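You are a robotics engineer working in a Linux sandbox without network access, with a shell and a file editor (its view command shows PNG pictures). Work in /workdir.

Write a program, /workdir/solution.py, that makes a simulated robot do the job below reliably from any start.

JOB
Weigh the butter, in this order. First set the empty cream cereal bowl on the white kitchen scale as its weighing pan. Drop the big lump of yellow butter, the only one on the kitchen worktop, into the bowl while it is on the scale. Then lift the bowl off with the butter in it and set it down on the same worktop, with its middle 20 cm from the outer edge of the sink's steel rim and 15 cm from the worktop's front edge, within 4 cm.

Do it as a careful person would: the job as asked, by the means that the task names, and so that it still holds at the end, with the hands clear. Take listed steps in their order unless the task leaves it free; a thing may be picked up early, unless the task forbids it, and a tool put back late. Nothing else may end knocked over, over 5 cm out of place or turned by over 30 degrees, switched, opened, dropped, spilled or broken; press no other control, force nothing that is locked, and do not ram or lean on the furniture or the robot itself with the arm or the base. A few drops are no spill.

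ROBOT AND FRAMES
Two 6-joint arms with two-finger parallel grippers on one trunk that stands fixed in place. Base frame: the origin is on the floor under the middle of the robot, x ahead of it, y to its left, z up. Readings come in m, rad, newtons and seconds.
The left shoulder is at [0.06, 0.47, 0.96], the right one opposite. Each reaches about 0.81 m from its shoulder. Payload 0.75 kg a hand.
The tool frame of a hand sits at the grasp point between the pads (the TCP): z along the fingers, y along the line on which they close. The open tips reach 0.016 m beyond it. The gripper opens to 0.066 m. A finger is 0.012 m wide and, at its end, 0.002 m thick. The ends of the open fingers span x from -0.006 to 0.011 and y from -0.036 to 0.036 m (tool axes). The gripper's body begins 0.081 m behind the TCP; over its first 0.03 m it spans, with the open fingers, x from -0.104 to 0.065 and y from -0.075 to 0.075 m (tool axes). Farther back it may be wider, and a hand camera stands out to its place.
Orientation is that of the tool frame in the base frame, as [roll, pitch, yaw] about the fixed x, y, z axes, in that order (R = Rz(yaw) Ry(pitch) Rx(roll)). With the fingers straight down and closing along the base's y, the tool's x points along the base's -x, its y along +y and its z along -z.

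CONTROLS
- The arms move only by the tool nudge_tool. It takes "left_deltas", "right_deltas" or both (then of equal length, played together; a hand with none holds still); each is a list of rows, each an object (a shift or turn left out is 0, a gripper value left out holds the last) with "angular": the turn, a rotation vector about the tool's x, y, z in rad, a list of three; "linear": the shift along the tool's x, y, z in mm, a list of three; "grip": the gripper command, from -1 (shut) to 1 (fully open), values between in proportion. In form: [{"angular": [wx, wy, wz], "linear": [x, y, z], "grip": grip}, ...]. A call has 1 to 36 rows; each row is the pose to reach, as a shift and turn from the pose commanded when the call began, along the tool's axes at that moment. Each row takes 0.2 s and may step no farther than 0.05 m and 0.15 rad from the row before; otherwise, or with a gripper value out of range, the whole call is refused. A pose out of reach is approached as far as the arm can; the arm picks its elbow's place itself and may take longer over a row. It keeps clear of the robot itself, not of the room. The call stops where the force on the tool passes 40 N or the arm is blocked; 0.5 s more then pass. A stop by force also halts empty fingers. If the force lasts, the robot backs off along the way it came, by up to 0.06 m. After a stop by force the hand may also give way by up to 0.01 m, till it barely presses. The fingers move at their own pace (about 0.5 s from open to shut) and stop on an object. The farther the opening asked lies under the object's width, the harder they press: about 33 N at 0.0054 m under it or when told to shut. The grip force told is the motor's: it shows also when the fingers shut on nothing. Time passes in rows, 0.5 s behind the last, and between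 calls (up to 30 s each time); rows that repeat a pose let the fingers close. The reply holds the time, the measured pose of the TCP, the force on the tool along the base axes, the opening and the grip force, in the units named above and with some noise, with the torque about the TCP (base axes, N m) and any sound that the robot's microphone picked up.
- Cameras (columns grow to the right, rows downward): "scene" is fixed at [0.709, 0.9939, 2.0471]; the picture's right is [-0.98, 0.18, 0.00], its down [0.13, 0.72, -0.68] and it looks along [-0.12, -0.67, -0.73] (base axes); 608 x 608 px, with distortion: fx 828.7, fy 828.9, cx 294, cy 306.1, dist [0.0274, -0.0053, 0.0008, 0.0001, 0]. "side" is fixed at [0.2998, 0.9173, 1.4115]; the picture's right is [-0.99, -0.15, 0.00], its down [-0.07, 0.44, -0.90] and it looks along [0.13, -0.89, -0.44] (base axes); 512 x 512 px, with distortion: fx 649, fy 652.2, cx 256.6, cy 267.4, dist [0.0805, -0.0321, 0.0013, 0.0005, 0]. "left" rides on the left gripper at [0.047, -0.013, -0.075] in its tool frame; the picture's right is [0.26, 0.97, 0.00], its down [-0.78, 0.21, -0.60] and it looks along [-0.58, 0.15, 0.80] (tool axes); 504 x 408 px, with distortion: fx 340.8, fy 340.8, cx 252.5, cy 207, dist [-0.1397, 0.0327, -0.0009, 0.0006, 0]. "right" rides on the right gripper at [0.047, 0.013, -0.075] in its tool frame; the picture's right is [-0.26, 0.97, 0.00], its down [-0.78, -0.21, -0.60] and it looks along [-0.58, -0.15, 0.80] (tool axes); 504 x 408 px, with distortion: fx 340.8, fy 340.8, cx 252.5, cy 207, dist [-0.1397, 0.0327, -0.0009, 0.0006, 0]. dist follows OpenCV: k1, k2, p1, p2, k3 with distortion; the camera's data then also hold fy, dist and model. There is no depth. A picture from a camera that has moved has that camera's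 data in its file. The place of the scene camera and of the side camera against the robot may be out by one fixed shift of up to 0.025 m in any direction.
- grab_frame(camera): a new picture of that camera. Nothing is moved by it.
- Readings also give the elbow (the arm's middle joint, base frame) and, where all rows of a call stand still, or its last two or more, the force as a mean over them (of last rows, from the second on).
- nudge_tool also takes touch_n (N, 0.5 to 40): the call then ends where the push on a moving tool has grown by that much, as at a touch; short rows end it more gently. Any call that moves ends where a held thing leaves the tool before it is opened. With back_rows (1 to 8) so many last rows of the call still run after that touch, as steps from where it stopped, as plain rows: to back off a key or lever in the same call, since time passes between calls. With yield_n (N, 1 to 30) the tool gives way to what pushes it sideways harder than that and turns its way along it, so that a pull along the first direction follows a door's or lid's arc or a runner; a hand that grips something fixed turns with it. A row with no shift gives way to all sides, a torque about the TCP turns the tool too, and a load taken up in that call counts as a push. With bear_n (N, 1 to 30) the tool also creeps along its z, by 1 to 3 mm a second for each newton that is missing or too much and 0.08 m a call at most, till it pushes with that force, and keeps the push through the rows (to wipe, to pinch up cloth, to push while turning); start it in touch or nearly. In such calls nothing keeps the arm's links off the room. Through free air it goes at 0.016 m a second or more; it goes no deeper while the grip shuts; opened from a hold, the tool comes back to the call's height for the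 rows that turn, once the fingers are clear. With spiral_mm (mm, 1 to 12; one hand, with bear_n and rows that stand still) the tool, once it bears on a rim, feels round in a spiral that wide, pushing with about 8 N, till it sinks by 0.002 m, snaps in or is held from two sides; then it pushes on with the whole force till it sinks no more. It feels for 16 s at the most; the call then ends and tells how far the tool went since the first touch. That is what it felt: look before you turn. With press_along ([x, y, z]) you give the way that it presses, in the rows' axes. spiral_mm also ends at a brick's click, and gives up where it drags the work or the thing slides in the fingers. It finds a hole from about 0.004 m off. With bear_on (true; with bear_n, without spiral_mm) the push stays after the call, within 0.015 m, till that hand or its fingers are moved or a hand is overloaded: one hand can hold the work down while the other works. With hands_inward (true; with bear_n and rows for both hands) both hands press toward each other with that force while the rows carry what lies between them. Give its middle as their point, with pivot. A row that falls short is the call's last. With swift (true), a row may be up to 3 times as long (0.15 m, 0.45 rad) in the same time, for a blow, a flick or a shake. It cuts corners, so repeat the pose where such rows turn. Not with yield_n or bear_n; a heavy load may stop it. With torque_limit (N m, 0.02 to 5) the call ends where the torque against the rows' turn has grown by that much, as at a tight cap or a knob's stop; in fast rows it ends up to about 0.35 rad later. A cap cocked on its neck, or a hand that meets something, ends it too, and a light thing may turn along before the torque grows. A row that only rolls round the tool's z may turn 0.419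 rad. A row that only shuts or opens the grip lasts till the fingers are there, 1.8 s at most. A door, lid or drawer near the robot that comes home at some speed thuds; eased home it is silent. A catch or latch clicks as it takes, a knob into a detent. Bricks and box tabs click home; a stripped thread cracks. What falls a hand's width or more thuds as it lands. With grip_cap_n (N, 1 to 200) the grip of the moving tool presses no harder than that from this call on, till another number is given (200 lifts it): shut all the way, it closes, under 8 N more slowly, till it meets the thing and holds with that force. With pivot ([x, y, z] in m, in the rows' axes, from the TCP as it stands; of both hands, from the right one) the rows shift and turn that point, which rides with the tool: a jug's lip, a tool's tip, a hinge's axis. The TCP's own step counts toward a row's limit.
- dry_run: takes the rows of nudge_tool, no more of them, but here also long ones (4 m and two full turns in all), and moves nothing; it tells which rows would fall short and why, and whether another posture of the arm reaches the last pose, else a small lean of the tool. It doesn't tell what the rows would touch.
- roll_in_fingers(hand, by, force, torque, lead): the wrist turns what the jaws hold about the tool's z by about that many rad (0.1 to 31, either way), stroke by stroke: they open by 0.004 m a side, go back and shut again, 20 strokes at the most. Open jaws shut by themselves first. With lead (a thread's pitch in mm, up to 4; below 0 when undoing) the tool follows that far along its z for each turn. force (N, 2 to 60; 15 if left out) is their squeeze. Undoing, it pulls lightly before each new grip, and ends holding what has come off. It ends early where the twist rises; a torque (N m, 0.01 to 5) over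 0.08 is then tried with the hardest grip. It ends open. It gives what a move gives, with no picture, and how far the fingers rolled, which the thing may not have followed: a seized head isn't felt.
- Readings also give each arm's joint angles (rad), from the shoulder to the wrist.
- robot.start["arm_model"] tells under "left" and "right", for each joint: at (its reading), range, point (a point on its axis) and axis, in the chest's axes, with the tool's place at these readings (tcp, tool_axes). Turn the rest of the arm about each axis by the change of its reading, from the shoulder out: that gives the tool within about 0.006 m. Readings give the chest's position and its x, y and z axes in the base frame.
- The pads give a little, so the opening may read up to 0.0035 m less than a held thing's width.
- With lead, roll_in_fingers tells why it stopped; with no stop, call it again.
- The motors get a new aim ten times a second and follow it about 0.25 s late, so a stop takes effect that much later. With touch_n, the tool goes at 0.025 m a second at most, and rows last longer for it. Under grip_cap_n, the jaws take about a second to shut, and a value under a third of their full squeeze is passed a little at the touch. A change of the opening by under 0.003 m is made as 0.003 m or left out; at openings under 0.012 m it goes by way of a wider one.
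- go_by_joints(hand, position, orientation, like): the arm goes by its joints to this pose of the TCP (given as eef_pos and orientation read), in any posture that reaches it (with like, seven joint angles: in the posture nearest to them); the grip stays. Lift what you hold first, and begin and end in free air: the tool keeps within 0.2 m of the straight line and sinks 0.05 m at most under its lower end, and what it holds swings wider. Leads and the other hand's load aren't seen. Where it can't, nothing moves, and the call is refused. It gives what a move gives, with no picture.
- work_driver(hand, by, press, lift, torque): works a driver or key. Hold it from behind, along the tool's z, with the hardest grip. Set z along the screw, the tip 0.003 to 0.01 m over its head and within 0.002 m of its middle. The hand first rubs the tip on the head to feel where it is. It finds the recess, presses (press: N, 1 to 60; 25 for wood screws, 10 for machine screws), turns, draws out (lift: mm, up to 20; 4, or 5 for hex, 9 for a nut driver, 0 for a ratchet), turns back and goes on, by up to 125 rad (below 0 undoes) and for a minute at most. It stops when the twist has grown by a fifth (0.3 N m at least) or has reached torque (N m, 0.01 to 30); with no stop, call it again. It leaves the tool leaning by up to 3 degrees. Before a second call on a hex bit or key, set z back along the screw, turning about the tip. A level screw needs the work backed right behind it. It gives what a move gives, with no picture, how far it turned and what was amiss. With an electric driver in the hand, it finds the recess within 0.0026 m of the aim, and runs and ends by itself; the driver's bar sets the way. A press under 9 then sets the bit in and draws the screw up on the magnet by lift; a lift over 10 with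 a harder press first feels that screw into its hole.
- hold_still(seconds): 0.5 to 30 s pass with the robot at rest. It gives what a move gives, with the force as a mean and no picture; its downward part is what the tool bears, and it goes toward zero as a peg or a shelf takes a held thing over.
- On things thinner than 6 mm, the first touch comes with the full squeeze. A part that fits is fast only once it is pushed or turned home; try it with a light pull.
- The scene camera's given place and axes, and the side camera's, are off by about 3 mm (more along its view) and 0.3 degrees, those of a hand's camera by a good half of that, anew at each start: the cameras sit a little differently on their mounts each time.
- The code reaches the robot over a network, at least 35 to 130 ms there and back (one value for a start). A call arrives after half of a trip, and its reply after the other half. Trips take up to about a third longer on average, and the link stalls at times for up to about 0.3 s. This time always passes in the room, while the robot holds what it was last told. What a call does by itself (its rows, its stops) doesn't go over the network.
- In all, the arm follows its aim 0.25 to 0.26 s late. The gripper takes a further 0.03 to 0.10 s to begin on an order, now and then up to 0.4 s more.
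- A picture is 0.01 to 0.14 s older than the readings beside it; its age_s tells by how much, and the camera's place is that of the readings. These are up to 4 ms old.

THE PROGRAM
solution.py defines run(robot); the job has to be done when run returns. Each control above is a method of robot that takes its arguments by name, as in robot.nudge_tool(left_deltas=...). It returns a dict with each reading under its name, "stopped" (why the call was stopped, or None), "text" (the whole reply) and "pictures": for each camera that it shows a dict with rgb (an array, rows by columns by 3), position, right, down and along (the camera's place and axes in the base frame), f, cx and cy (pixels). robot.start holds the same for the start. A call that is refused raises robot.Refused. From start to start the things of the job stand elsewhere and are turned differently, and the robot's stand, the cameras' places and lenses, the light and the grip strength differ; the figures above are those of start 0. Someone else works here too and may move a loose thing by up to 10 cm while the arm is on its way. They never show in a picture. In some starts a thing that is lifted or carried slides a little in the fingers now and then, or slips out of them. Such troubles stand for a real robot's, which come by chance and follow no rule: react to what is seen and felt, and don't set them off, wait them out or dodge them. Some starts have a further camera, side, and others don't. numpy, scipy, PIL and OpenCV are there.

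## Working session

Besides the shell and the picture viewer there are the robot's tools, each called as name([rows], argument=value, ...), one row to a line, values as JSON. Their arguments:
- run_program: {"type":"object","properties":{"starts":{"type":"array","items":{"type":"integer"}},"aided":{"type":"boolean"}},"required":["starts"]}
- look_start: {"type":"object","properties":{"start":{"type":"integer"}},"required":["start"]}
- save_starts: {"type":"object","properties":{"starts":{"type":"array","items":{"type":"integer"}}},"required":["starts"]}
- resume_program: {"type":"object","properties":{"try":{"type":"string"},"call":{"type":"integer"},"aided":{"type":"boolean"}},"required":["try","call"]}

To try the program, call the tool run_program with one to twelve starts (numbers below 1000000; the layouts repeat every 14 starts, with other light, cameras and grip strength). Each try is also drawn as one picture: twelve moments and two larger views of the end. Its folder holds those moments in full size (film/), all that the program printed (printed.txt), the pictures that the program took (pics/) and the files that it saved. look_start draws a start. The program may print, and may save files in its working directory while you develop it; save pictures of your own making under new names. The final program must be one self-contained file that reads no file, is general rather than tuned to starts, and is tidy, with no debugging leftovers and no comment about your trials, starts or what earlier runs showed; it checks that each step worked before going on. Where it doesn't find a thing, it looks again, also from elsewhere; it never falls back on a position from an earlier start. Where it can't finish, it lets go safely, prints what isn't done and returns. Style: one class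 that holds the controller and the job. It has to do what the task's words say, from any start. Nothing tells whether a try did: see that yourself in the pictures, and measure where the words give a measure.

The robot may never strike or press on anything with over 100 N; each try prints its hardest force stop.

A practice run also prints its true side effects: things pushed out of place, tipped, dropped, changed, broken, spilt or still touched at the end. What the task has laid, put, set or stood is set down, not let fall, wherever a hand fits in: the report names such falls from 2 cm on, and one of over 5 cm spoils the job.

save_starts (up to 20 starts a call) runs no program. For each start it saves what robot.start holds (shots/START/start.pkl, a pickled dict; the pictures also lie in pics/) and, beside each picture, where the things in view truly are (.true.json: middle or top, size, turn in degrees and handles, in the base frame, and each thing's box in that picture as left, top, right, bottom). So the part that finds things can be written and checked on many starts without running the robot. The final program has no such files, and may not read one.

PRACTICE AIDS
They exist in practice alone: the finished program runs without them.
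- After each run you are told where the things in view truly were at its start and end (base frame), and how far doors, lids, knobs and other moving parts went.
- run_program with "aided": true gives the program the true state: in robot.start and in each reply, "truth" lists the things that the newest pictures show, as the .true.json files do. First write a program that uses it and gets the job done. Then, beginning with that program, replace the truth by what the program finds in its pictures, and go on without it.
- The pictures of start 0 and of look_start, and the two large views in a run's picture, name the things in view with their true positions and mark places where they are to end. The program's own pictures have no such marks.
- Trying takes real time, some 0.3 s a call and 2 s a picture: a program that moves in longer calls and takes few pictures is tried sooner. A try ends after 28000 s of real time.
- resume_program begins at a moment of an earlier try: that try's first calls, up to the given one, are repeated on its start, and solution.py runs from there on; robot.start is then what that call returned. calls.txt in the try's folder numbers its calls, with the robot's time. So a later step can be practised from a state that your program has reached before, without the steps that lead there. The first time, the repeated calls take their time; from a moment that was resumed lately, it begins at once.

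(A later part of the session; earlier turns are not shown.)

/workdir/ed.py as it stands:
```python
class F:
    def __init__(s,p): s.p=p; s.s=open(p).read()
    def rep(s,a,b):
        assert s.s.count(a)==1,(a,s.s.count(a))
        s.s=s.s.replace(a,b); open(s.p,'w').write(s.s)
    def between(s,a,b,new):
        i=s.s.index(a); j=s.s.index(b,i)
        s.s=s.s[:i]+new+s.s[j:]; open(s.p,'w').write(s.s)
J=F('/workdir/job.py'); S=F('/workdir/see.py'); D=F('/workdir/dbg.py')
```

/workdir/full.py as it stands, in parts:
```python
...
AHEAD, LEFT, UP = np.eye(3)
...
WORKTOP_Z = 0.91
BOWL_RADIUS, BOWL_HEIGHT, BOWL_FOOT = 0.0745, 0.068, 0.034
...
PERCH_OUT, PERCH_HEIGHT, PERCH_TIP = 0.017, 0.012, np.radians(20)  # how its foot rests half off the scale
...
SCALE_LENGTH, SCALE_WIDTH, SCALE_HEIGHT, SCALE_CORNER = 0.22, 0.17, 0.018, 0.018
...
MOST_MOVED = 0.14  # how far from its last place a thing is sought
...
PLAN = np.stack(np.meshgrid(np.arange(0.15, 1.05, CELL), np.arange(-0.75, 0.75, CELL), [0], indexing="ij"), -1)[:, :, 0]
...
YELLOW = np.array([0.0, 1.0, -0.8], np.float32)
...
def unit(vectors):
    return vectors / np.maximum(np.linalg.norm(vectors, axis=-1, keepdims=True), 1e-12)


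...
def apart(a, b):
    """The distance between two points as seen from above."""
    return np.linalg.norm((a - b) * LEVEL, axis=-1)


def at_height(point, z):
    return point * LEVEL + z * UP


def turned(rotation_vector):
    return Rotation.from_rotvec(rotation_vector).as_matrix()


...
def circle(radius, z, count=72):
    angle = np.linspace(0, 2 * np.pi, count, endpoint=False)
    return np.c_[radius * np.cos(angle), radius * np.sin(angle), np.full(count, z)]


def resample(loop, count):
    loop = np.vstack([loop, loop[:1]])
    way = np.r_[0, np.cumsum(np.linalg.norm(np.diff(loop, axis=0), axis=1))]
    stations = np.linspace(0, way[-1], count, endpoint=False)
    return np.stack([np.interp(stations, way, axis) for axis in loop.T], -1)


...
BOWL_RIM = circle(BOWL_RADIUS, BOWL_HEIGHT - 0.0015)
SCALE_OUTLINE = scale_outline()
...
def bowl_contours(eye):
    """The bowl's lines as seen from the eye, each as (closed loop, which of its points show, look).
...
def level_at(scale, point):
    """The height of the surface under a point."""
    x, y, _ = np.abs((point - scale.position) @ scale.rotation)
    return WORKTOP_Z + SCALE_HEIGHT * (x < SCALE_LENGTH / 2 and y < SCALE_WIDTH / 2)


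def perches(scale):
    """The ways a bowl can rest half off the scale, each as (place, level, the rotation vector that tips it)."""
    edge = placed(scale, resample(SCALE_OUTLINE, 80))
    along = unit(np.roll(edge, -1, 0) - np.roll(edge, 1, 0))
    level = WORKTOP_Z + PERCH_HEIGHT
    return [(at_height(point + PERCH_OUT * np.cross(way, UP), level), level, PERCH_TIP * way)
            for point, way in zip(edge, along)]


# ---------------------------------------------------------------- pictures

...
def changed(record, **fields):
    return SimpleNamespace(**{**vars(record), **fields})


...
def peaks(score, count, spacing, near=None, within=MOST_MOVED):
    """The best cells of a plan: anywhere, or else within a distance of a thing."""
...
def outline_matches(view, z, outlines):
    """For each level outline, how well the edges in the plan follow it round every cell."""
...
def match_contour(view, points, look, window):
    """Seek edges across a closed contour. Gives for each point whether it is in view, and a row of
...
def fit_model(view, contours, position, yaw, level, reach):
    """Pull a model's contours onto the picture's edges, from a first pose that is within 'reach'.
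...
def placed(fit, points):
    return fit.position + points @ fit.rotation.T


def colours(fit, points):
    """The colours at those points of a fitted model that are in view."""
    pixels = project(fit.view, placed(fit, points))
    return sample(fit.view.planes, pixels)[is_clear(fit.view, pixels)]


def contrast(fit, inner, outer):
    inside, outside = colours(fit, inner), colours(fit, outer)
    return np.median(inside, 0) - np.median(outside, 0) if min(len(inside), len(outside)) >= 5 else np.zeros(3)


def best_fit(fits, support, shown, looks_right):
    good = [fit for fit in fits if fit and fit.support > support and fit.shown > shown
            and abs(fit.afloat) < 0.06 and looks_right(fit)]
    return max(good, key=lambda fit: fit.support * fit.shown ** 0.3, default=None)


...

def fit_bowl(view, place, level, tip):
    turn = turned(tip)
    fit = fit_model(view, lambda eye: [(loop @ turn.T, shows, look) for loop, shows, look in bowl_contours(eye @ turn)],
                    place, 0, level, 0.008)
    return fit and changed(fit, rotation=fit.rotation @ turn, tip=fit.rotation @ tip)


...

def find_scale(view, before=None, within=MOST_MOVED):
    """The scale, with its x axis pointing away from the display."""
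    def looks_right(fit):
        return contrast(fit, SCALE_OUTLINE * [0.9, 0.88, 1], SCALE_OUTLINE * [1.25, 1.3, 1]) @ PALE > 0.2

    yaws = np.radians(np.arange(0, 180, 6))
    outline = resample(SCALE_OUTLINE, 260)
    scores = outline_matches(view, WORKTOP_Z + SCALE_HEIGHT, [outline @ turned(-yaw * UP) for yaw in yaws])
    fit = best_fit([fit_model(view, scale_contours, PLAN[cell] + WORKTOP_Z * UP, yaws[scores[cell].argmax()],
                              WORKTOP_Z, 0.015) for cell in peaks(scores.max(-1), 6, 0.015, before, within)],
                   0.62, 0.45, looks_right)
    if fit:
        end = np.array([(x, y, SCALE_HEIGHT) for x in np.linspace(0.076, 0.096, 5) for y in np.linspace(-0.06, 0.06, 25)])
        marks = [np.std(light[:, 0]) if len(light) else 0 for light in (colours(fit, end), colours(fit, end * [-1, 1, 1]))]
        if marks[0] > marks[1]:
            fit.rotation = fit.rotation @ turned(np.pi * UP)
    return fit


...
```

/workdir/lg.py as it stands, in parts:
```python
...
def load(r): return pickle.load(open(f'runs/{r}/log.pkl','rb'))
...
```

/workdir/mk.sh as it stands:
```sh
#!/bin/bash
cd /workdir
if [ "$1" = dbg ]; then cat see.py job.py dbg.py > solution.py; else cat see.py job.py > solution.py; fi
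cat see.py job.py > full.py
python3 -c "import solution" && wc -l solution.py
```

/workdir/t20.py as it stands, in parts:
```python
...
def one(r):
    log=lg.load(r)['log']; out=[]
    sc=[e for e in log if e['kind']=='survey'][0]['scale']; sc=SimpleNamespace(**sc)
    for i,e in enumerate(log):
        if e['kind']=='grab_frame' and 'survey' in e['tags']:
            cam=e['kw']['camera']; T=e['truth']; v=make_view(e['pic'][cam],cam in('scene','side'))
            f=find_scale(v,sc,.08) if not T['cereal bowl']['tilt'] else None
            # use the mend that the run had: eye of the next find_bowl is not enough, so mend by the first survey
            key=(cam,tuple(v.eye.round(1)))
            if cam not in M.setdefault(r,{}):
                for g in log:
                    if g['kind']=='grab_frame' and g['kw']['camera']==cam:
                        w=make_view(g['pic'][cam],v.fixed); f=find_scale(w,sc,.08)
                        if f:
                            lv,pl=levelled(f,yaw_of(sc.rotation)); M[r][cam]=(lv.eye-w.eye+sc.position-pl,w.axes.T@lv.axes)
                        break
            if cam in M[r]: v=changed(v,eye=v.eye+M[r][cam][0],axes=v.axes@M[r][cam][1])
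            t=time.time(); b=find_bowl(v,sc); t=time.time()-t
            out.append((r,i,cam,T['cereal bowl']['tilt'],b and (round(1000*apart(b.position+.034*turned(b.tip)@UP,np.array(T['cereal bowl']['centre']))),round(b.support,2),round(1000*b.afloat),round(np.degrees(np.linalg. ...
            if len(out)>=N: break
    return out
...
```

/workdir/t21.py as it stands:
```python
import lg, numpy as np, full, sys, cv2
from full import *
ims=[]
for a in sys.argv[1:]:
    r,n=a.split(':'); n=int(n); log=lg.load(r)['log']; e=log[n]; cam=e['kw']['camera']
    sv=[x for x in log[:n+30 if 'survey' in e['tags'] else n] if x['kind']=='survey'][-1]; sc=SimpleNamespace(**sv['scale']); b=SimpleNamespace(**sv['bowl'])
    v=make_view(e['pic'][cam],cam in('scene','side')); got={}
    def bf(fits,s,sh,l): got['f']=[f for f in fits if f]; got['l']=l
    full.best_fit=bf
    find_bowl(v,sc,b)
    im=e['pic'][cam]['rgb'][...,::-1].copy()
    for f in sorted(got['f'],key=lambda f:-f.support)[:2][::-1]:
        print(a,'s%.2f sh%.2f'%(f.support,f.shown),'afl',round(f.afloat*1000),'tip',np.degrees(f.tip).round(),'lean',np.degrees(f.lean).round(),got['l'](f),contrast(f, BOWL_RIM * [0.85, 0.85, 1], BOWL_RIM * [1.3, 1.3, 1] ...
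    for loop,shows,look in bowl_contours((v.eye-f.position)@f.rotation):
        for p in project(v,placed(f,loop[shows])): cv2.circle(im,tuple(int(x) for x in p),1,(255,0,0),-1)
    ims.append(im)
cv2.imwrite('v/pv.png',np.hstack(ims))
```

View /workdir/v/pv.png

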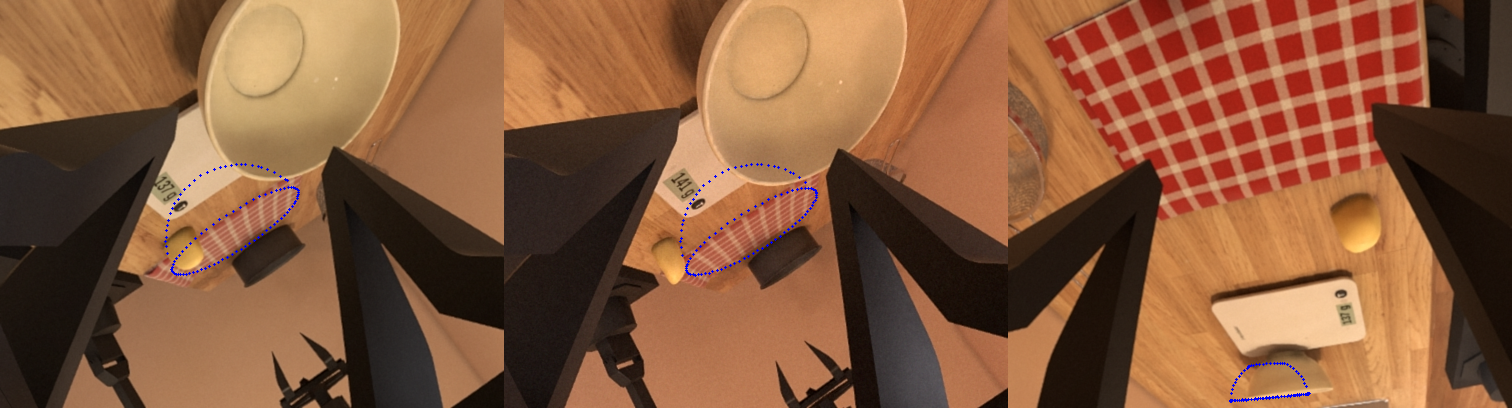

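```bash
cd /workdir && python3 - <<'E'
from ed import *
S.between('''def perches(scale):''','''# ---------------------------------------------------------------- pictures''','''def perches(scale):
    """The ways a bowl can rest half off the scale; 'tip' is the rotation vector by which it then tilts."""
    edge = placed(scale, resample(SCALE_OUTLINE, 80))
    along = unit(np.roll(edge, -1, 0) - np.roll(edge, 1, 0))
    level = WORKTOP_Z + PERCH_HEIGHT
    return [SimpleNamespace(position=at_height(point + PERCH_OUT * np.cross(way, UP), level), level=level, tip=PERCH_TIP * way)
            for point, way in zip(edge, along)]


''')
S.between('''def fit_bowl(''','''def find_scale(''','''def bowl_fits(view, scale, like, count, within):
    """Fits of a bowl that is tipped like another: at that one's place, and at the round rims near it."""
    def contours(eye):
        return [(loop @ turn.T, shows, look) for loop, shows, look in bowl_contours(eye @ turn)]

    turn, rim_z = turned(like.tip), like.level + BOWL_HEIGHT
    eye = like.position + (view.eye - like.position) @ turn
    sizes = [1.0] if view.fixed else [0.86, 0.93, 1.0, 1.07, 1.15]
    scores = outline_matches(changed(view, eye=eye, axes=view.axes @ turn), rim_z,
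                             [circle(BOWL_RADIUS * size, 0, 160) for size in sizes])
    places = [like.position]
    for cell in peaks(scores.max(-1), count, 0.012, like, within):
        rim = eye + (PLAN[cell] + rim_z * UP - eye) / sizes[scores[cell].argmax()]
        places.append(like.position + turn @ (rim - BOWL_HEIGHT * UP - like.position))
    levels = [like.level if apart(place, like.position) < 0.04 else level_at(scale, place) for place in places]
    fits = [fit_model(view, contours, place, 0, level, 0.008) for place, level in zip(places, levels)]
    return [changed(fit, rotation=fit.rotation @ turn, tip=fit.rotation @ like.tip) for fit in fits if fit]


def find_bowl(view, scale, before=None):
    """The bowl near where it was seen before, or else anywhere, standing level or half off the scale."""
    def looks_right(fit):
        light, green, _ = contrast(fit, BOWL_RIM * [0.85, 0.85, 1], BOWL_RIM * [1.3, 1.3, 1])
        return light > -0.35 and green > -0.03 and np.median(colours(fit, BOWL_RIM) @ YELLOW) > view.usual_yellow - 0.12

    def rim_support(perch):
        return match_contour(view, perch.position + BOWL_RIM @ turned(perch.tip).T, "edge", 0.004)[1][:, -1].mean()

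    if before:
        fits = bowl_fits(view, scale, before, 7, MOST_MOVED)
    else:
        standing = SimpleNamespace(position=WORKTOP_Z * UP, level=WORKTOP_Z, tip=np.zeros(3))
        fits = (bowl_fits(view, scale, standing, 7, np.inf)
                + bowl_fits(view, scale, max(perches(scale), key=rim_support), 2, 0.04))
    return best_fit(fits, 0.55, 0.35, looks_right)


''')
E
./mk.sh dbg; sed -i 's/round(b.support,2)/round(float(b.support),2)/' t20.py; python3 t21.py 014_start68:74 014_start69:90 014_start68:57 | cut -c1-80;  N=12 python3 t20.py 013_
```

```text
1044 solution.py
014_start68:74 s0.72 sh0.75 afl -5 tip [-20.   2.  -0.] lean [ 4. -1.  0.] True 
014_start68:74 s0.74 sh0.74 afl -2 tip [-20.   1.   0.] lean [4. 1. 0.] True [0.
014_start69:90 s0.75 sh0.75 afl -1 tip [-20.   2.   0.] lean [ 4. -0.  0.] True 
014_start69:90 s0.76 sh0.75 afl 0 tip [-20.   2.   0.] lean [ 4. -0.  0.] True [
014_start68:57 s0.72 sh1.00 afl -1 tip [-20.   2.   0.] lean [ 4. -0.  0.] True 
014_start68:57 s0.72 sh1.00 afl 4 tip [-20.   4.  -0.] lean [ 3. -2.  0.] True [
time 0.6597706112596724
scene TILTED [(6, 0.66, 0, 20, 0), (9, 0.65, 0, 20, 0), (5, 0.62, 0, 20, 0), (5, 0.62, 0, 20, 0), (4, 0.61, 0, 20, 0), (4, 0.61, 0, 20, 0), (4, 0.66, 0, 20, 0), (4, 0.66, 0, 20, 0)]
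   level 10 none 0 wrong [] afloat [0. 0. 0. 0. 0.]
side TILTED [None, None, (11, 0.76, 1, 20, 0), (11, 0.77, 1, 20, 0), (2, 0.69, 0, 20, 0), (2, 0.7, 0, 20, 0), (17, 0.59, 0, 20, 0), (16, 0.6, 0, 20, 0)]
   level 10 none 0 wrong [] afloat [0. 0. 0. 0. 0.]
left TILTED [None, None, None, None, None, None, None, (9, 0.7, 5, 20, 4)]
   level 10 none 1 wrong [] afloat [ 4.  4. 10. 18. 21.]
right TILTED [(9, 0.73, 2, 20, 0), (11, 0.84, 5, 20, 2), (7, 0.84, 0, 20, 0), None, None, (6, 0.85, 2, 20, 1), (5, 0.73, -7, 20, 6), (12, 0.88, -6, 20, 4)]
   level 10 none 4 wrong [] afloat [-1. -0.  6. 16. 19.]
```

View /workdir/v/pv.png

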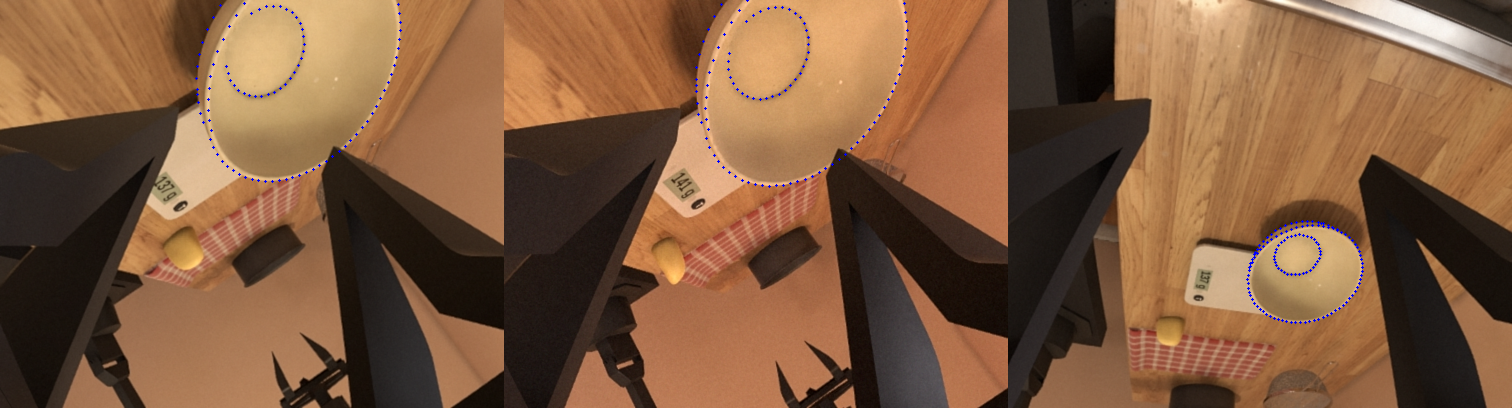

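```bash
cd /workdir && python3 - <<'E'
from ed import *
S.between('''def perches(scale):''','''# ---------------------------------------------------------------- pictures''','''def perches(scale):
    """How a bowl rests half off each side of the scale; 'tip' is the rotation vector by which it tilts."""
    for outward in (LEFT, -LEFT, AHEAD, -AHEAD):
        place = placed(scale, outward * (np.array([SCALE_LENGTH, SCALE_WIDTH, 0]) / 2 + PERCH_OUT) + PERCH_HEIGHT * UP)
        yield SimpleNamespace(position=place, level=place[2], tip=PERCH_TIP * scale.rotation @ np.cross(UP, outward))


''')
S.between('''    def rim_support(perch):''','''def find_scale(''','''    def search(likes, count, within):
        fits = [fit for like in likes for fit in bowl_fits(view, scale, like, count, within)]
        return best_fit(fits, 0.55, 0.35, looks_right)

    if before:
        return search([before], 7, MOST_MOVED)
    standing = SimpleNamespace(position=WORKTOP_Z * UP, level=WORKTOP_Z, tip=np.zeros(3))
    return search([standing], 7, np.inf) or search(perches(scale), 3, SCALE_LENGTH / 2)


''')
S.rep('''    levels = [like.level if apart(place, like.position) < 0.04 else level_at(scale, place) for place in places]
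    fits = [fit_model(view, contours, place, 0, level, 0.008) for place, level in zip(places, levels)]
''','''    perched = np.linalg.norm(like.tip) > PERCH_TIP / 2
    fits = [fit_model(view, contours, place, 0, like.level if perched else level_at(scale, place), 0.008) for place in places]
''')
S.rep("abs(fit.afloat) < 0.06","abs(fit.afloat) < 0.035")
E
./mk.sh dbg; N=12 python3 t20.py 013_; python3 - <<'E'
import lg,glob,os,numpy as np
for k in ('find_bowl','find_butter','find_scale'):
    A=[e['fit']['afloat'] for d in glob.glob('runs/014_*') for e in lg.load(os.path.basename(d))['log'] if e['kind']==k and e['fit']]
    print(k,len(A),(np.percentile(A,[0,2,50,98,100])*1000).round())
E
```

```text
1040 solution.py
time 0.9272047082583109
scene TILTED [(6, 0.66, 0, 20, 0), (6, 0.66, 0, 20, 0), (5, 0.62, 0, 20, 0), (5, 0.61, 0, 20, 0), (4, 0.6, 0, 20, 0), (4, 0.61, 0, 20, 0), (4, 0.66, 0, 20, 0), (4, 0.66, 0, 20, 0)]
   level 10 none 0 wrong [] afloat [0. 0. 0. 0. 0.]
side TILTED [(9, 0.73, 0, 20, 0), (9, 0.72, 0, 20, 0), (11, 0.77, 1, 20, 0), (11, 0.77, 1, 20, 0), (3, 0.69, 0, 20, 0), (2, 0.7, 0, 20, 0), (17, 0.59, 0, 20, 0), (16, 0.6, 0, 20, 0)]
   level 10 none 0 wrong [] afloat [0. 0. 0. 0. 0.]
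left TILTED [(4, 0.72, 7, 20, 2), (24, 0.6, 2, 20, 1), (5, 0.72, 6, 20, 3), (15, 0.63, 6, 20, 2), (2, 0.73, 5, 20, 2), (3, 0.66, 4, 20, 1), (3, 0.68, 10, 20, 7), (9, 0.7, 5, 20, 4)]
   level 10 none 1 wrong [] afloat [ 4.  4. 10. 18. 21.]
right TILTED [(9, 0.73, 3, 20, 0), (11, 0.85, 5, 20, 2), (7, 0.84, 0, 20, 0), (4, 0.9, 3, 20, 1), None, (6, 0.85, 1, 20, 1), (5, 0.73, -7, 20, 6), (12, 0.87, -6, 20, 4)]
   level 10 none 4 wrong [] afloat [-1. -0.  6. 16. 19.]
find_bowl 141 [-4. -1.  1. 11. 13.]
find_butter 136 [-3. -2. -0.  9. 10.]
find_scale 175 [-12.  -7.  -0.   1.   5.]
```

```bash
cd /workdir && sed -i 's/^FAULTS = .*/FAULTS = ["bowl_in", "butter", "bowl_out"]/' dbg.py && ./mk.sh dbg
```

```text
1040 solution.py
```

run_program(starts=[68,69,72,77,79,89], aided=true)

```text
start 68: the program ran to its end; ended at 499 s after 423 calls; force stops 0; side effects: none; picture: runs/015_start68/film.png
truly, at the start (base frame, m): cereal bowl middle [0.54, 0.223, 0.944], turned 177.0 degrees; kitchen scale pan top [0.518, -0.02, 0.928], turned -90.0 degrees; butter piece middle [0.374, -0.208, 0.939], turned -71.0 degrees; right kitchen unit worktop top [0.588, -0.247, 0.91], turned -90.0 degrees; tea towel middle [0.45, -0.382, 0.913], its own corners [[0.617, -0.496, 0.911], [0.615, -0.491, 0.913], [0.608, -0.492, 0.914], [0.604, -0.492, 0.916]], 26% lying open; cake tin middle [0.5, -0.68, 0.947], turned 90.0 degrees; oven mode dial middle [0.265, 0.155, 0.806], turned to 0.0 degrees (shut 0.0, open 270.0); kitchen scale tare button middle [0.414, -0.075, 0.929], slid to -0.0 (shut 0.0, open 0.002); kitchen scale middle [0.5, -0.02, 0.919], turned -90.0 degrees
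truly, at the end (base frame, m): cereal bowl middle [0.434, 0.184, 0.944], turned -134.0 degrees; kitchen scale pan top [0.518, -0.02, 0.928], turned -90.0 degrees; butter piece middle [0.434, 0.186, 0.947], turned -26.0 degrees; right kitchen unit worktop top [0.588, -0.247, 0.91], turned -90.0 degrees; tea towel middle [0.45, -0.382, 0.913], its own corners [[0.617, -0.496, 0.911], [0.615, -0.491, 0.913], [0.608, -0.492, 0.914], [0.604, -0.492, 0.916]], 26% lying open; cake tin middle [0.5, -0.68, 0.947], turned 90.0 degrees; sieve middle [0.72, -0.38, 0.956], turned 90.0 degrees; tap spout middle [0.75, 0.65, 1.182], turned to 0.0 degrees (shut 0.0, open 60.0); kitchen scale tare button middle [0.414, -0.075, 0.929], slid to -0.0 (shut 0.0, open 0.002)
truly, parts that move: oven mode dial turns from 0 (shut) to 270 (open) degrees: 0 at the start, 0 to 0 on the way, 0 at the end; kitchen scale tare button slides from 0 (shut) to 2 (open) mm: -0 at the start, -0 to -0 on the way, -0 at the end; tap spout turns from 0 (shut) to 60 (open) degrees: 0 at the start, 0 to 0 on the way, 0 at the end
FAULT bowl_in 51 [('cereal', [0.024, 0.114, 0.026], 20), ('butter', [-0.144, -0.188, 0.011], 0)]
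Trouble in setting the bowl on the scale: the bowl slipped in the fingers.
FAULT butter 144 [('cereal', [-0.006, -0.009, 0.034], 0), ('butter', [-0.016, -0.111, 0.011], 0)]
Trouble in dropping the butter into the bowl: the butter slipped in the fingers.
Trouble in dropping the butter into the bowl: the butter slipped in the fingers.
Trouble in dropping the butter into the bowl: the butter slipped in the fingers.
Trouble in dropping the butter into the bowl: the butter slipped in the fingers.
Trouble in dropping the butter into the bowl: the butter slipped in the fingers.
FAULT bowl_out 449 [('cereal', [-0.018, 0.076, 0.034], 0), ('butter', [-0.017, 0.075, 0.037], 0)]
Trouble in setting the bowl down by the sink: the bowl slipped in the fingers.
Trouble in setting the bowl down by the sink: the bowl was lost from the hand's view.
Trouble in setting the bowl down by the sink: the bowl was lost from the hand's view.
Done: the bowl with the butter stands 0.8 cm from its place.

start 69: the program ran to its end; ended at 332 s after 292 calls; force stops 0; side effects: none; picture: runs/015_start69/film.png
truly, at the start (base frame, m): cereal bowl middle [0.508, 0.228, 0.944], turned -146.0 degrees; kitchen scale pan top [0.518, -0.02, 0.928], turned -90.0 degrees; butter piece middle [0.334, -0.174, 0.939], turned -11.0 degrees; right kitchen unit worktop top [0.588, -0.247, 0.91], turned -90.0 degrees; tea towel middle [0.45, -0.382, 0.913], its own corners [[0.617, -0.496, 0.911], [0.615, -0.491, 0.913], [0.608, -0.492, 0.914], [0.604, -0.492, 0.916]], 26% lying open; kitchen scale tare button middle [0.414, -0.075, 0.929], slid to -0.0 (shut 0.0, open 0.002); oven mode dial middle [0.265, 0.155, 0.806], turned to 0.0 degrees (shut 0.0, open 270.0); cake tin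 middle [0.5, -0.68, 0.947], turned 90.0 degrees; kitchen scale middle [0.5, -0.02, 0.919], turned -90.0 degrees
truly, at the end (base frame, m): cereal bowl middle [0.426, 0.175, 0.944], turned -95.0 degrees; kitchen scale pan top [0.518, -0.02, 0.928], turned -90.0 degrees; butter piece middle [0.416, 0.192, 0.94], turned -65.0 degrees; right kitchen unit worktop top [0.588, -0.247, 0.91], turned -90.0 degrees; tea towel middle [0.45, -0.382, 0.913], its own corners [[0.617, -0.496, 0.911], [0.615, -0.491, 0.913], [0.608, -0.492, 0.914], [0.604, -0.492, 0.916]], 26% lying open; cake tin middle [0.5, -0.68, 0.947], turned 90.0 degrees; sieve middle [0.72, -0.38, 0.956], turned 90.0 degrees; tap spout middle [0.75, 0.65, 1.182], turned to 0.0 degrees (shut 0.0, open 60.0); kitchen scale tare button middle [0.414, -0.075, 0.929], slid to -0.0 (shut 0.0, open 0.002)
truly, parts that move: kitchen scale tare button slides from 0 (shut) to 2 (open) mm: -0 at the start, -0 to -0 on the way, -0 at the end; oven mode dial turns from 0 (shut) to 270 (open) degrees: 0 at the start, 0 to 0 on the way, 0 at the end; tap spout turns from 0 (shut) to 60 (open) degrees: 0 at the start, 0 to 0 on the way, 0 at the end; oven temperature dial turns from 0 (shut) to 260 (open) degrees: 0 at the start, 0 to 0 on the way, 0 at the end; oven door turns from 0 (shut) to 88 (open) degrees: -0 at the start, -0 to -0 on the way, -0 at the end
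FAULT bowl_in 56 [('cereal', [-0.011, 0.069, 0.034], 0), ('butter', [-0.184, -0.154, 0.011], 0)]
Trouble in setting the bowl on the scale: the bowl slipped in the fingers.
FAULT butter 151 [('cereal', [-0.001, -0.002, 0.034], 0), ('butter', [-0.025, -0.116, 0.011], 0)]
Trouble in dropping the butter into the bowl: the butter slipped in the fingers.
Trouble in dropping the butter into the bowl: the butter slipped in the fingers.
FAULT bowl_out 313 [('cereal', [-0.038, 0.114, 0.026], 20), ('butter', [-0.057, 0.146, 0.021], 59)]
Trouble in setting the bowl down by the sink: the bowl slipped in the fingers.
Done: the bowl with the butter stands 0.5 cm from its place.

start 72: the program ran to its end; ended at 296 s after 258 calls; force stops 0; side effects: none; picture: runs/015_start72/film.png
truly, at the start (base frame, m): cereal bowl middle [0.665, 0.285, 0.944], turned 148.0 degrees; kitchen scale pan top [0.518, 0.08, 0.928], turned -90.0 degrees; butter piece middle [0.558, -0.068, 0.939], turned 174.0 degrees; right kitchen unit worktop top [0.588, -0.147, 0.91], turned -90.0 degrees; cake tin middle [0.5, -0.58, 0.947], turned 90.0 degrees; tea towel middle [0.45, -0.282, 0.913], its own corners [[0.617, -0.396, 0.911], [0.615, -0.391, 0.913], [0.608, -0.392, 0.914], [0.604, -0.392, 0.916]], 26% lying open; oven mode dial middle [0.265, 0.255, 0.806], turned to 0.0 degrees (shut 0.0, open 270.0); kitchen scale tare button middle [0.414, 0.025, 0.929], slid to -0.0 (shut 0.0, open 0.002); kitchen scale middle [0.5, 0.08, 0.919], turned -90.0 degrees
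truly, at the end (base frame, m): cereal bowl middle [0.43, 0.281, 0.944], turned 154.0 degrees; kitchen scale pan top [0.518, 0.08, 0.928], turned -90.0 degrees; butter piece middle [0.431, 0.277, 0.947], turned 135.0 degrees; right kitchen unit worktop top [0.588, -0.147, 0.91], turned -90.0 degrees; tea towel middle [0.45, -0.282, 0.913], its own corners [[0.617, -0.396, 0.911], [0.615, -0.391, 0.913], [0.608, -0.392, 0.914], [0.604, -0.392, 0.916]], 26% lying open; cake tin middle [0.5, -0.58, 0.947], turned 90.0 degrees; sieve middle [0.72, -0.28, 0.956], turned 90.0 degrees; tap spout middle [0.75, 0.75, 1.182], turned to 0.0 degrees (shut 0.0, open 60.0); kitchen scale tare button middle [0.414, 0.025, 0.929], slid to -0.0 (shut 0.0, open 0.002); oven mode dial middle [0.265, 0.255, 0.806], turned to 0.0 degrees (shut 0.0, open 270.0)
truly, parts that move: oven mode dial turns from 0 (shut) to 270 (open) degrees: 0 at the start, 0 to 0 on the way, 0 at the end; kitchen scale tare button slides from 0 (shut) to 2 (open) mm: -0 at the start, -0 to -0 on the way, -0 at the end; tap spout turns from 0 (shut) to 60 (open) degrees: 0 at the start, 0 to 0 on the way, 0 at the end; tap lever turns from 0 (shut) to 40 (open) degrees: -0 at the start, -0 to -0 on the way, -0 at the end; oven temperature dial turns from 0 (shut) to 260 (open) degrees: 0 at the start, 0 to 0 on the way, 0 at the end
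FAULT bowl_in 53 [('cereal', [0.078, 0.115, 0.025], 19), ('butter', [0.04, -0.148, 0.011], 0)]
Trouble in setting the bowl on the scale: the bowl slipped in the fingers.
FAULT butter 151 [('cereal', [-0.001, -0.001, 0.034], 0), ('butter', [-0.036, -0.13, 0.011], 0)]
Trouble in dropping the butter into the bowl: the butter slipped in the fingers.
FAULT bowl_out 258 [('cereal', [-0.02, 0.051, 0.034], 0), ('butter', [-0.017, 0.047, 0.037], 0)]
Trouble in setting the bowl down by the sink: the bowl slipped in the fingers.
Done: the bowl with the butter stands 0.2 cm from its place.

start 77: the program ran to its end; ended at 766 s after 565 calls; force stops 0; side effects: none; picture: runs/015_start77/film.png
truly, at the start (base frame, m): cereal bowl middle [0.538, 0.226, 0.944], turned -178.0 degrees; kitchen scale pan top [0.518, -0.07, 0.928], turned -90.0 degrees; butter piece middle [0.293, -0.222, 0.939], turned 179.0 degrees; right kitchen unit worktop top [0.588, -0.297, 0.91], turned -90.0 degrees; kitchen scale tare button middle [0.414, -0.125, 0.929], slid to -0.0 (shut 0.0, open 0.002); kitchen scale middle [0.5, -0.07, 0.919], turned -90.0 degrees; oven temperature dial middle [0.265, -0.235, 0.806], turned to 0.0 degrees (shut 0.0, open 260.0); oven mode dial middle [0.265, 0.105, 0.806], turned to 0.0 degrees (shut 0.0, open 270.0)
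truly, at the end (base frame, m): cereal bowl middle [0.494, -0.004, 0.962], turned -158.0 degrees; kitchen scale pan top [0.518, -0.07, 0.928], turned -90.0 degrees; butter piece middle [0.497, 0.001, 0.953], turned 74.0 degrees; right kitchen unit worktop top [0.588, -0.297, 0.91], turned -90.0 degrees; tea towel middle [0.444, -0.433, 0.913], its own corners [[0.605, -0.553, 0.911], [0.604, -0.548, 0.913], [0.597, -0.549, 0.914], [0.588, -0.55, 0.916]], 26% lying open; cake tin middle [0.5, -0.73, 0.947], turned 90.0 degrees; sieve middle [0.72, -0.43, 0.956], turned 90.0 degrees; tap spout middle [0.75, 0.6, 1.182], turned to 0.0 degrees (shut 0.0, open 60.0); oven mode dial middle [0.265, 0.105, 0.806], turned to 0.0 degrees (shut 0.0, open 270.0); kitchen scale tare button middle [0.414, -0.125, 0.929], slid to -0.0 (shut 0.0, open 0.002)
truly, parts that move: kitchen scale tare button slides from 0 (shut) to 2 (open) mm: -0 at the start, -0 to -0 on the way, -0 at the end; oven temperature dial turns from 0 (shut) to 260 (open) degrees: 0 at the start, 0 to 0 on the way, 0 at the end; oven mode dial turns from 0 (shut) to 270 (open) degrees: 0 at the start, 0 to 0 on the way, 0 at the end; tap spout turns from 0 (shut) to 60 (open) degrees: 0 at the start, 0 to 0 on the way, 0 at the end; oven door turns from 0 (shut) to 88 (open) degrees: -0 at the start, -0 to -0 on the way, -0 at the end
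FAULT bowl_in 56 [('cereal', [0.021, 0.114, 0.026], 20), ('butter', [-0.225, -0.152, 0.011], 0)]
Trouble in setting the bowl on the scale: the bowl slipped in the fingers.
FAULT butter 156 [('cereal', [0.001, 0.013, 0.034], 0), ('butter', [0.008, -0.158, -0.001], 94)]
Trouble in dropping the butter into the bowl: the butter slipped in the fingers.
Trouble in dropping the butter into the bowl: the fingers did not get a good hold of the butter.
Trouble in dropping the butter into the bowl: the hand could not line up with the butter.
Trouble in dropping the butter into the bowl: the hand could not line up with the butter.
Trouble in dropping the butter into the bowl: the hand could not line up with the butter.
Trouble in dropping the butter into the bowl: the hand could not line up with the butter.
Trouble in dropping the butter into the bowl: the hand could not line up with the butter.
Trouble in dropping the butter into the bowl: the hand could not line up with the butter.
Trouble in dropping the butter into the bowl: the butter slipped in the fingers.
FAULT bowl_out 817 [('cereal', [-0.024, 0.066, 0.034], 0), ('butter', [-0.021, 0.071, 0.025], 94)]
Trouble in setting the bowl down by the sink: the bowl slipped in the fingers.
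Trouble in setting the bowl down by the sink: the bowl was lost from the hand's view.
Not done, as the tries are used up: setting the bowl down by the sink.

start 79: the program ran to its end; ended at 300 s after 258 calls; force stops 0; side effects: none; picture: runs/015_start79/film.png
truly, at the start (base frame, m): cereal bowl middle [0.706, 0.324, 0.944], turned -89.0 degrees; kitchen scale pan top [0.568, 0.03, 0.928], turned -90.0 degrees; butter piece middle [0.42, -0.182, 0.939], turned -3.0 degrees; right kitchen unit worktop top [0.638, -0.197, 0.91], turned -90.0 degrees; tea towel middle [0.5, -0.332, 0.913], its own corners [[0.667, -0.446, 0.911], [0.665, -0.441, 0.913], [0.658, -0.442, 0.914], [0.654, -0.442, 0.916]], 26% lying open; cake tin middle [0.55, -0.63, 0.947], turned 90.0 degrees
truly, at the end (base frame, m): cereal bowl middle [0.493, 0.231, 0.944], turned -62.0 degrees; kitchen scale pan top [0.568, 0.03, 0.928], turned -90.0 degrees; butter piece middle [0.494, 0.233, 0.931], turned 35.0 degrees; right kitchen unit worktop top [0.638, -0.197, 0.91], turned -90.0 degrees; tea towel middle [0.501, -0.331, 0.913], its own corners [[0.667, -0.446, 0.911], [0.665, -0.441, 0.913], [0.659, -0.442, 0.914], [0.653, -0.441, 0.916]], 26% lying open; cake tin middle [0.55, -0.63, 0.947], turned 90.0 degrees; sieve middle [0.77, -0.33, 0.956], turned 90.0 degrees; kitchen scale tare button middle [0.464, -0.025, 0.929], slid to -0.0 (shut 0.0, open 0.002); oven mode dial middle [0.315, 0.205, 0.806], turned to 0.0 degrees (shut 0.0, open 270.0)
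truly, parts that move: kitchen scale tare button slides from 0 (shut) to 2 (open) mm: -0 at the start, -0 to -0 on the way, -0 at the end; oven mode dial turns from 0 (shut) to 270 (open) degrees: 0 at the start, 0 to 0 on the way, 0 at the end; oven temperature dial turns from 0 (shut) to 260 (open) degrees: 0 at the start, 0 to 0 on the way, 0 at the end
FAULT bowl_in 56 [('cereal', [0.027, 0.126, 0.024], 16), ('butter', [-0.148, -0.212, 0.011], 0)]
Trouble in setting the bowl on the scale: the bowl slipped in the fingers.
FAULT butter 153 [('cereal', [0.002, 0.008, 0.034], 0), ('butter', [-0.019, -0.234, -0.005], 105)]
Trouble in dropping the butter into the bowl: the butter slipped in the fingers.
FAULT bowl_out 256 [('cereal', [-0.037, 0.082, 0.034], 0), ('butter', [-0.039, 0.085, 0.021], 108)]
Trouble in setting the bowl down by the sink: the bowl slipped in the fingers.
Done: the bowl with the butter stands 1.6 cm from its place.

start 89: the program ran to its end; ended at 255 s after 196 calls; force stops 0; side effects: none; picture: runs/015_start89/film.png
truly, at the start (base frame, m): cereal bowl middle [0.598, 0.248, 0.944], turned -33.0 degrees; kitchen scale pan top [0.618, -0.02, 0.928], turned -90.0 degrees; butter piece middle [0.451, -0.18, 0.939], turned -102.0 degrees; right kitchen unit worktop top [0.688, -0.247, 0.91], turned -90.0 degrees; tea towel middle [0.55, -0.382, 0.913], its own corners [[0.717, -0.496, 0.911], [0.715, -0.491, 0.913], [0.708, -0.492, 0.914], [0.704, -0.492, 0.916]], 26% lying open; cake tin middle [0.6, -0.68, 0.947], turned 90.0 degrees
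truly, at the end (base frame, m): cereal bowl middle [0.605, 0.001, 0.962], turned -20.0 degrees; kitchen scale pan top [0.618, -0.02, 0.928], turned -90.0 degrees; butter piece middle [0.676, -0.183, 0.923], turned 101.0 degrees; right kitchen unit worktop top [0.688, -0.247, 0.91], turned -90.0 degrees; tea towel middle [0.55, -0.382, 0.913], its own corners [[0.717, -0.496, 0.911], [0.715, -0.491, 0.913], [0.708, -0.492, 0.914], [0.704, -0.492, 0.916]], 26% lying open; cake tin middle [0.6, -0.68, 0.947], turned 90.0 degrees; sieve middle [0.82, -0.38, 0.956], turned 90.0 degrees; kitchen scale tare button middle [0.514, -0.075, 0.929], slid to -0.0 (shut 0.0, open 0.002); tap spout middle [0.85, 0.65, 1.182], turned to 0.0 degrees (shut 0.0, open 60.0)
truly, parts that move: kitchen scale tare button slides from 0 (shut) to 2 (open) mm: -0 at the start, -0 to -0 on the way, -0 at the end; oven temperature dial turns from 0 (shut) to 260 (open) degrees: 0 at the start, 0 to 0 on the way, 0 at the end; tap spout turns from 0 (shut) to 60 (open) degrees: 0 at the start, 0 to 0 on the way, 0 at the end; oven mode dial turns from 0 (shut) to 270 (open) degrees: 0 at the start, 0 to 0 on the way, 0 at the end; oven door turns from 0 (shut) to 88 (open) degrees: -0 at the start, -0 to -0 on the way, -0 at the end
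FAULT bowl_in 55 [('cereal', [0.001, 0.115, 0.025], 20), ('butter', [-0.167, -0.16, 0.011], 0)]
Trouble in setting the bowl on the scale: the bowl slipped in the fingers.
FAULT butter 154 [('cereal', [-0.013, 0.021, 0.034], 0), ('butter', [0.058, -0.163, -0.005], 106)]
Trouble in dropping the butter into the bowl: the butter slipped in the fingers.
Trouble in dropping the butter into the bowl: the butter is out of reach.
Trouble in dropping the butter into the bowl: the butter is out of reach.
Trouble in dropping the butter into the bowl: the butter is out of reach.
Trouble in dropping the butter into the bowl: the butter is out of reach.
Trouble in dropping the butter into the bowl: the butter is out of reach.
Trouble in dropping the butter into the bowl: the butter is out of reach.
Trouble in dropping the butter into the bowl: the butter is out of reach.
Trouble in dropping the butter into the bowl: the butter is out of reach.
Trouble in dropping the butter into the bowl: the butter is out of reach.
Trouble in dropping the butter into the bowl: the butter is out of reach.
Trouble in dropping the butter into the bowl: the butter is out of reach.
Not done, as the tries are used up: dropping the butter into the bowl, setting the bowl down by the sink.
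```

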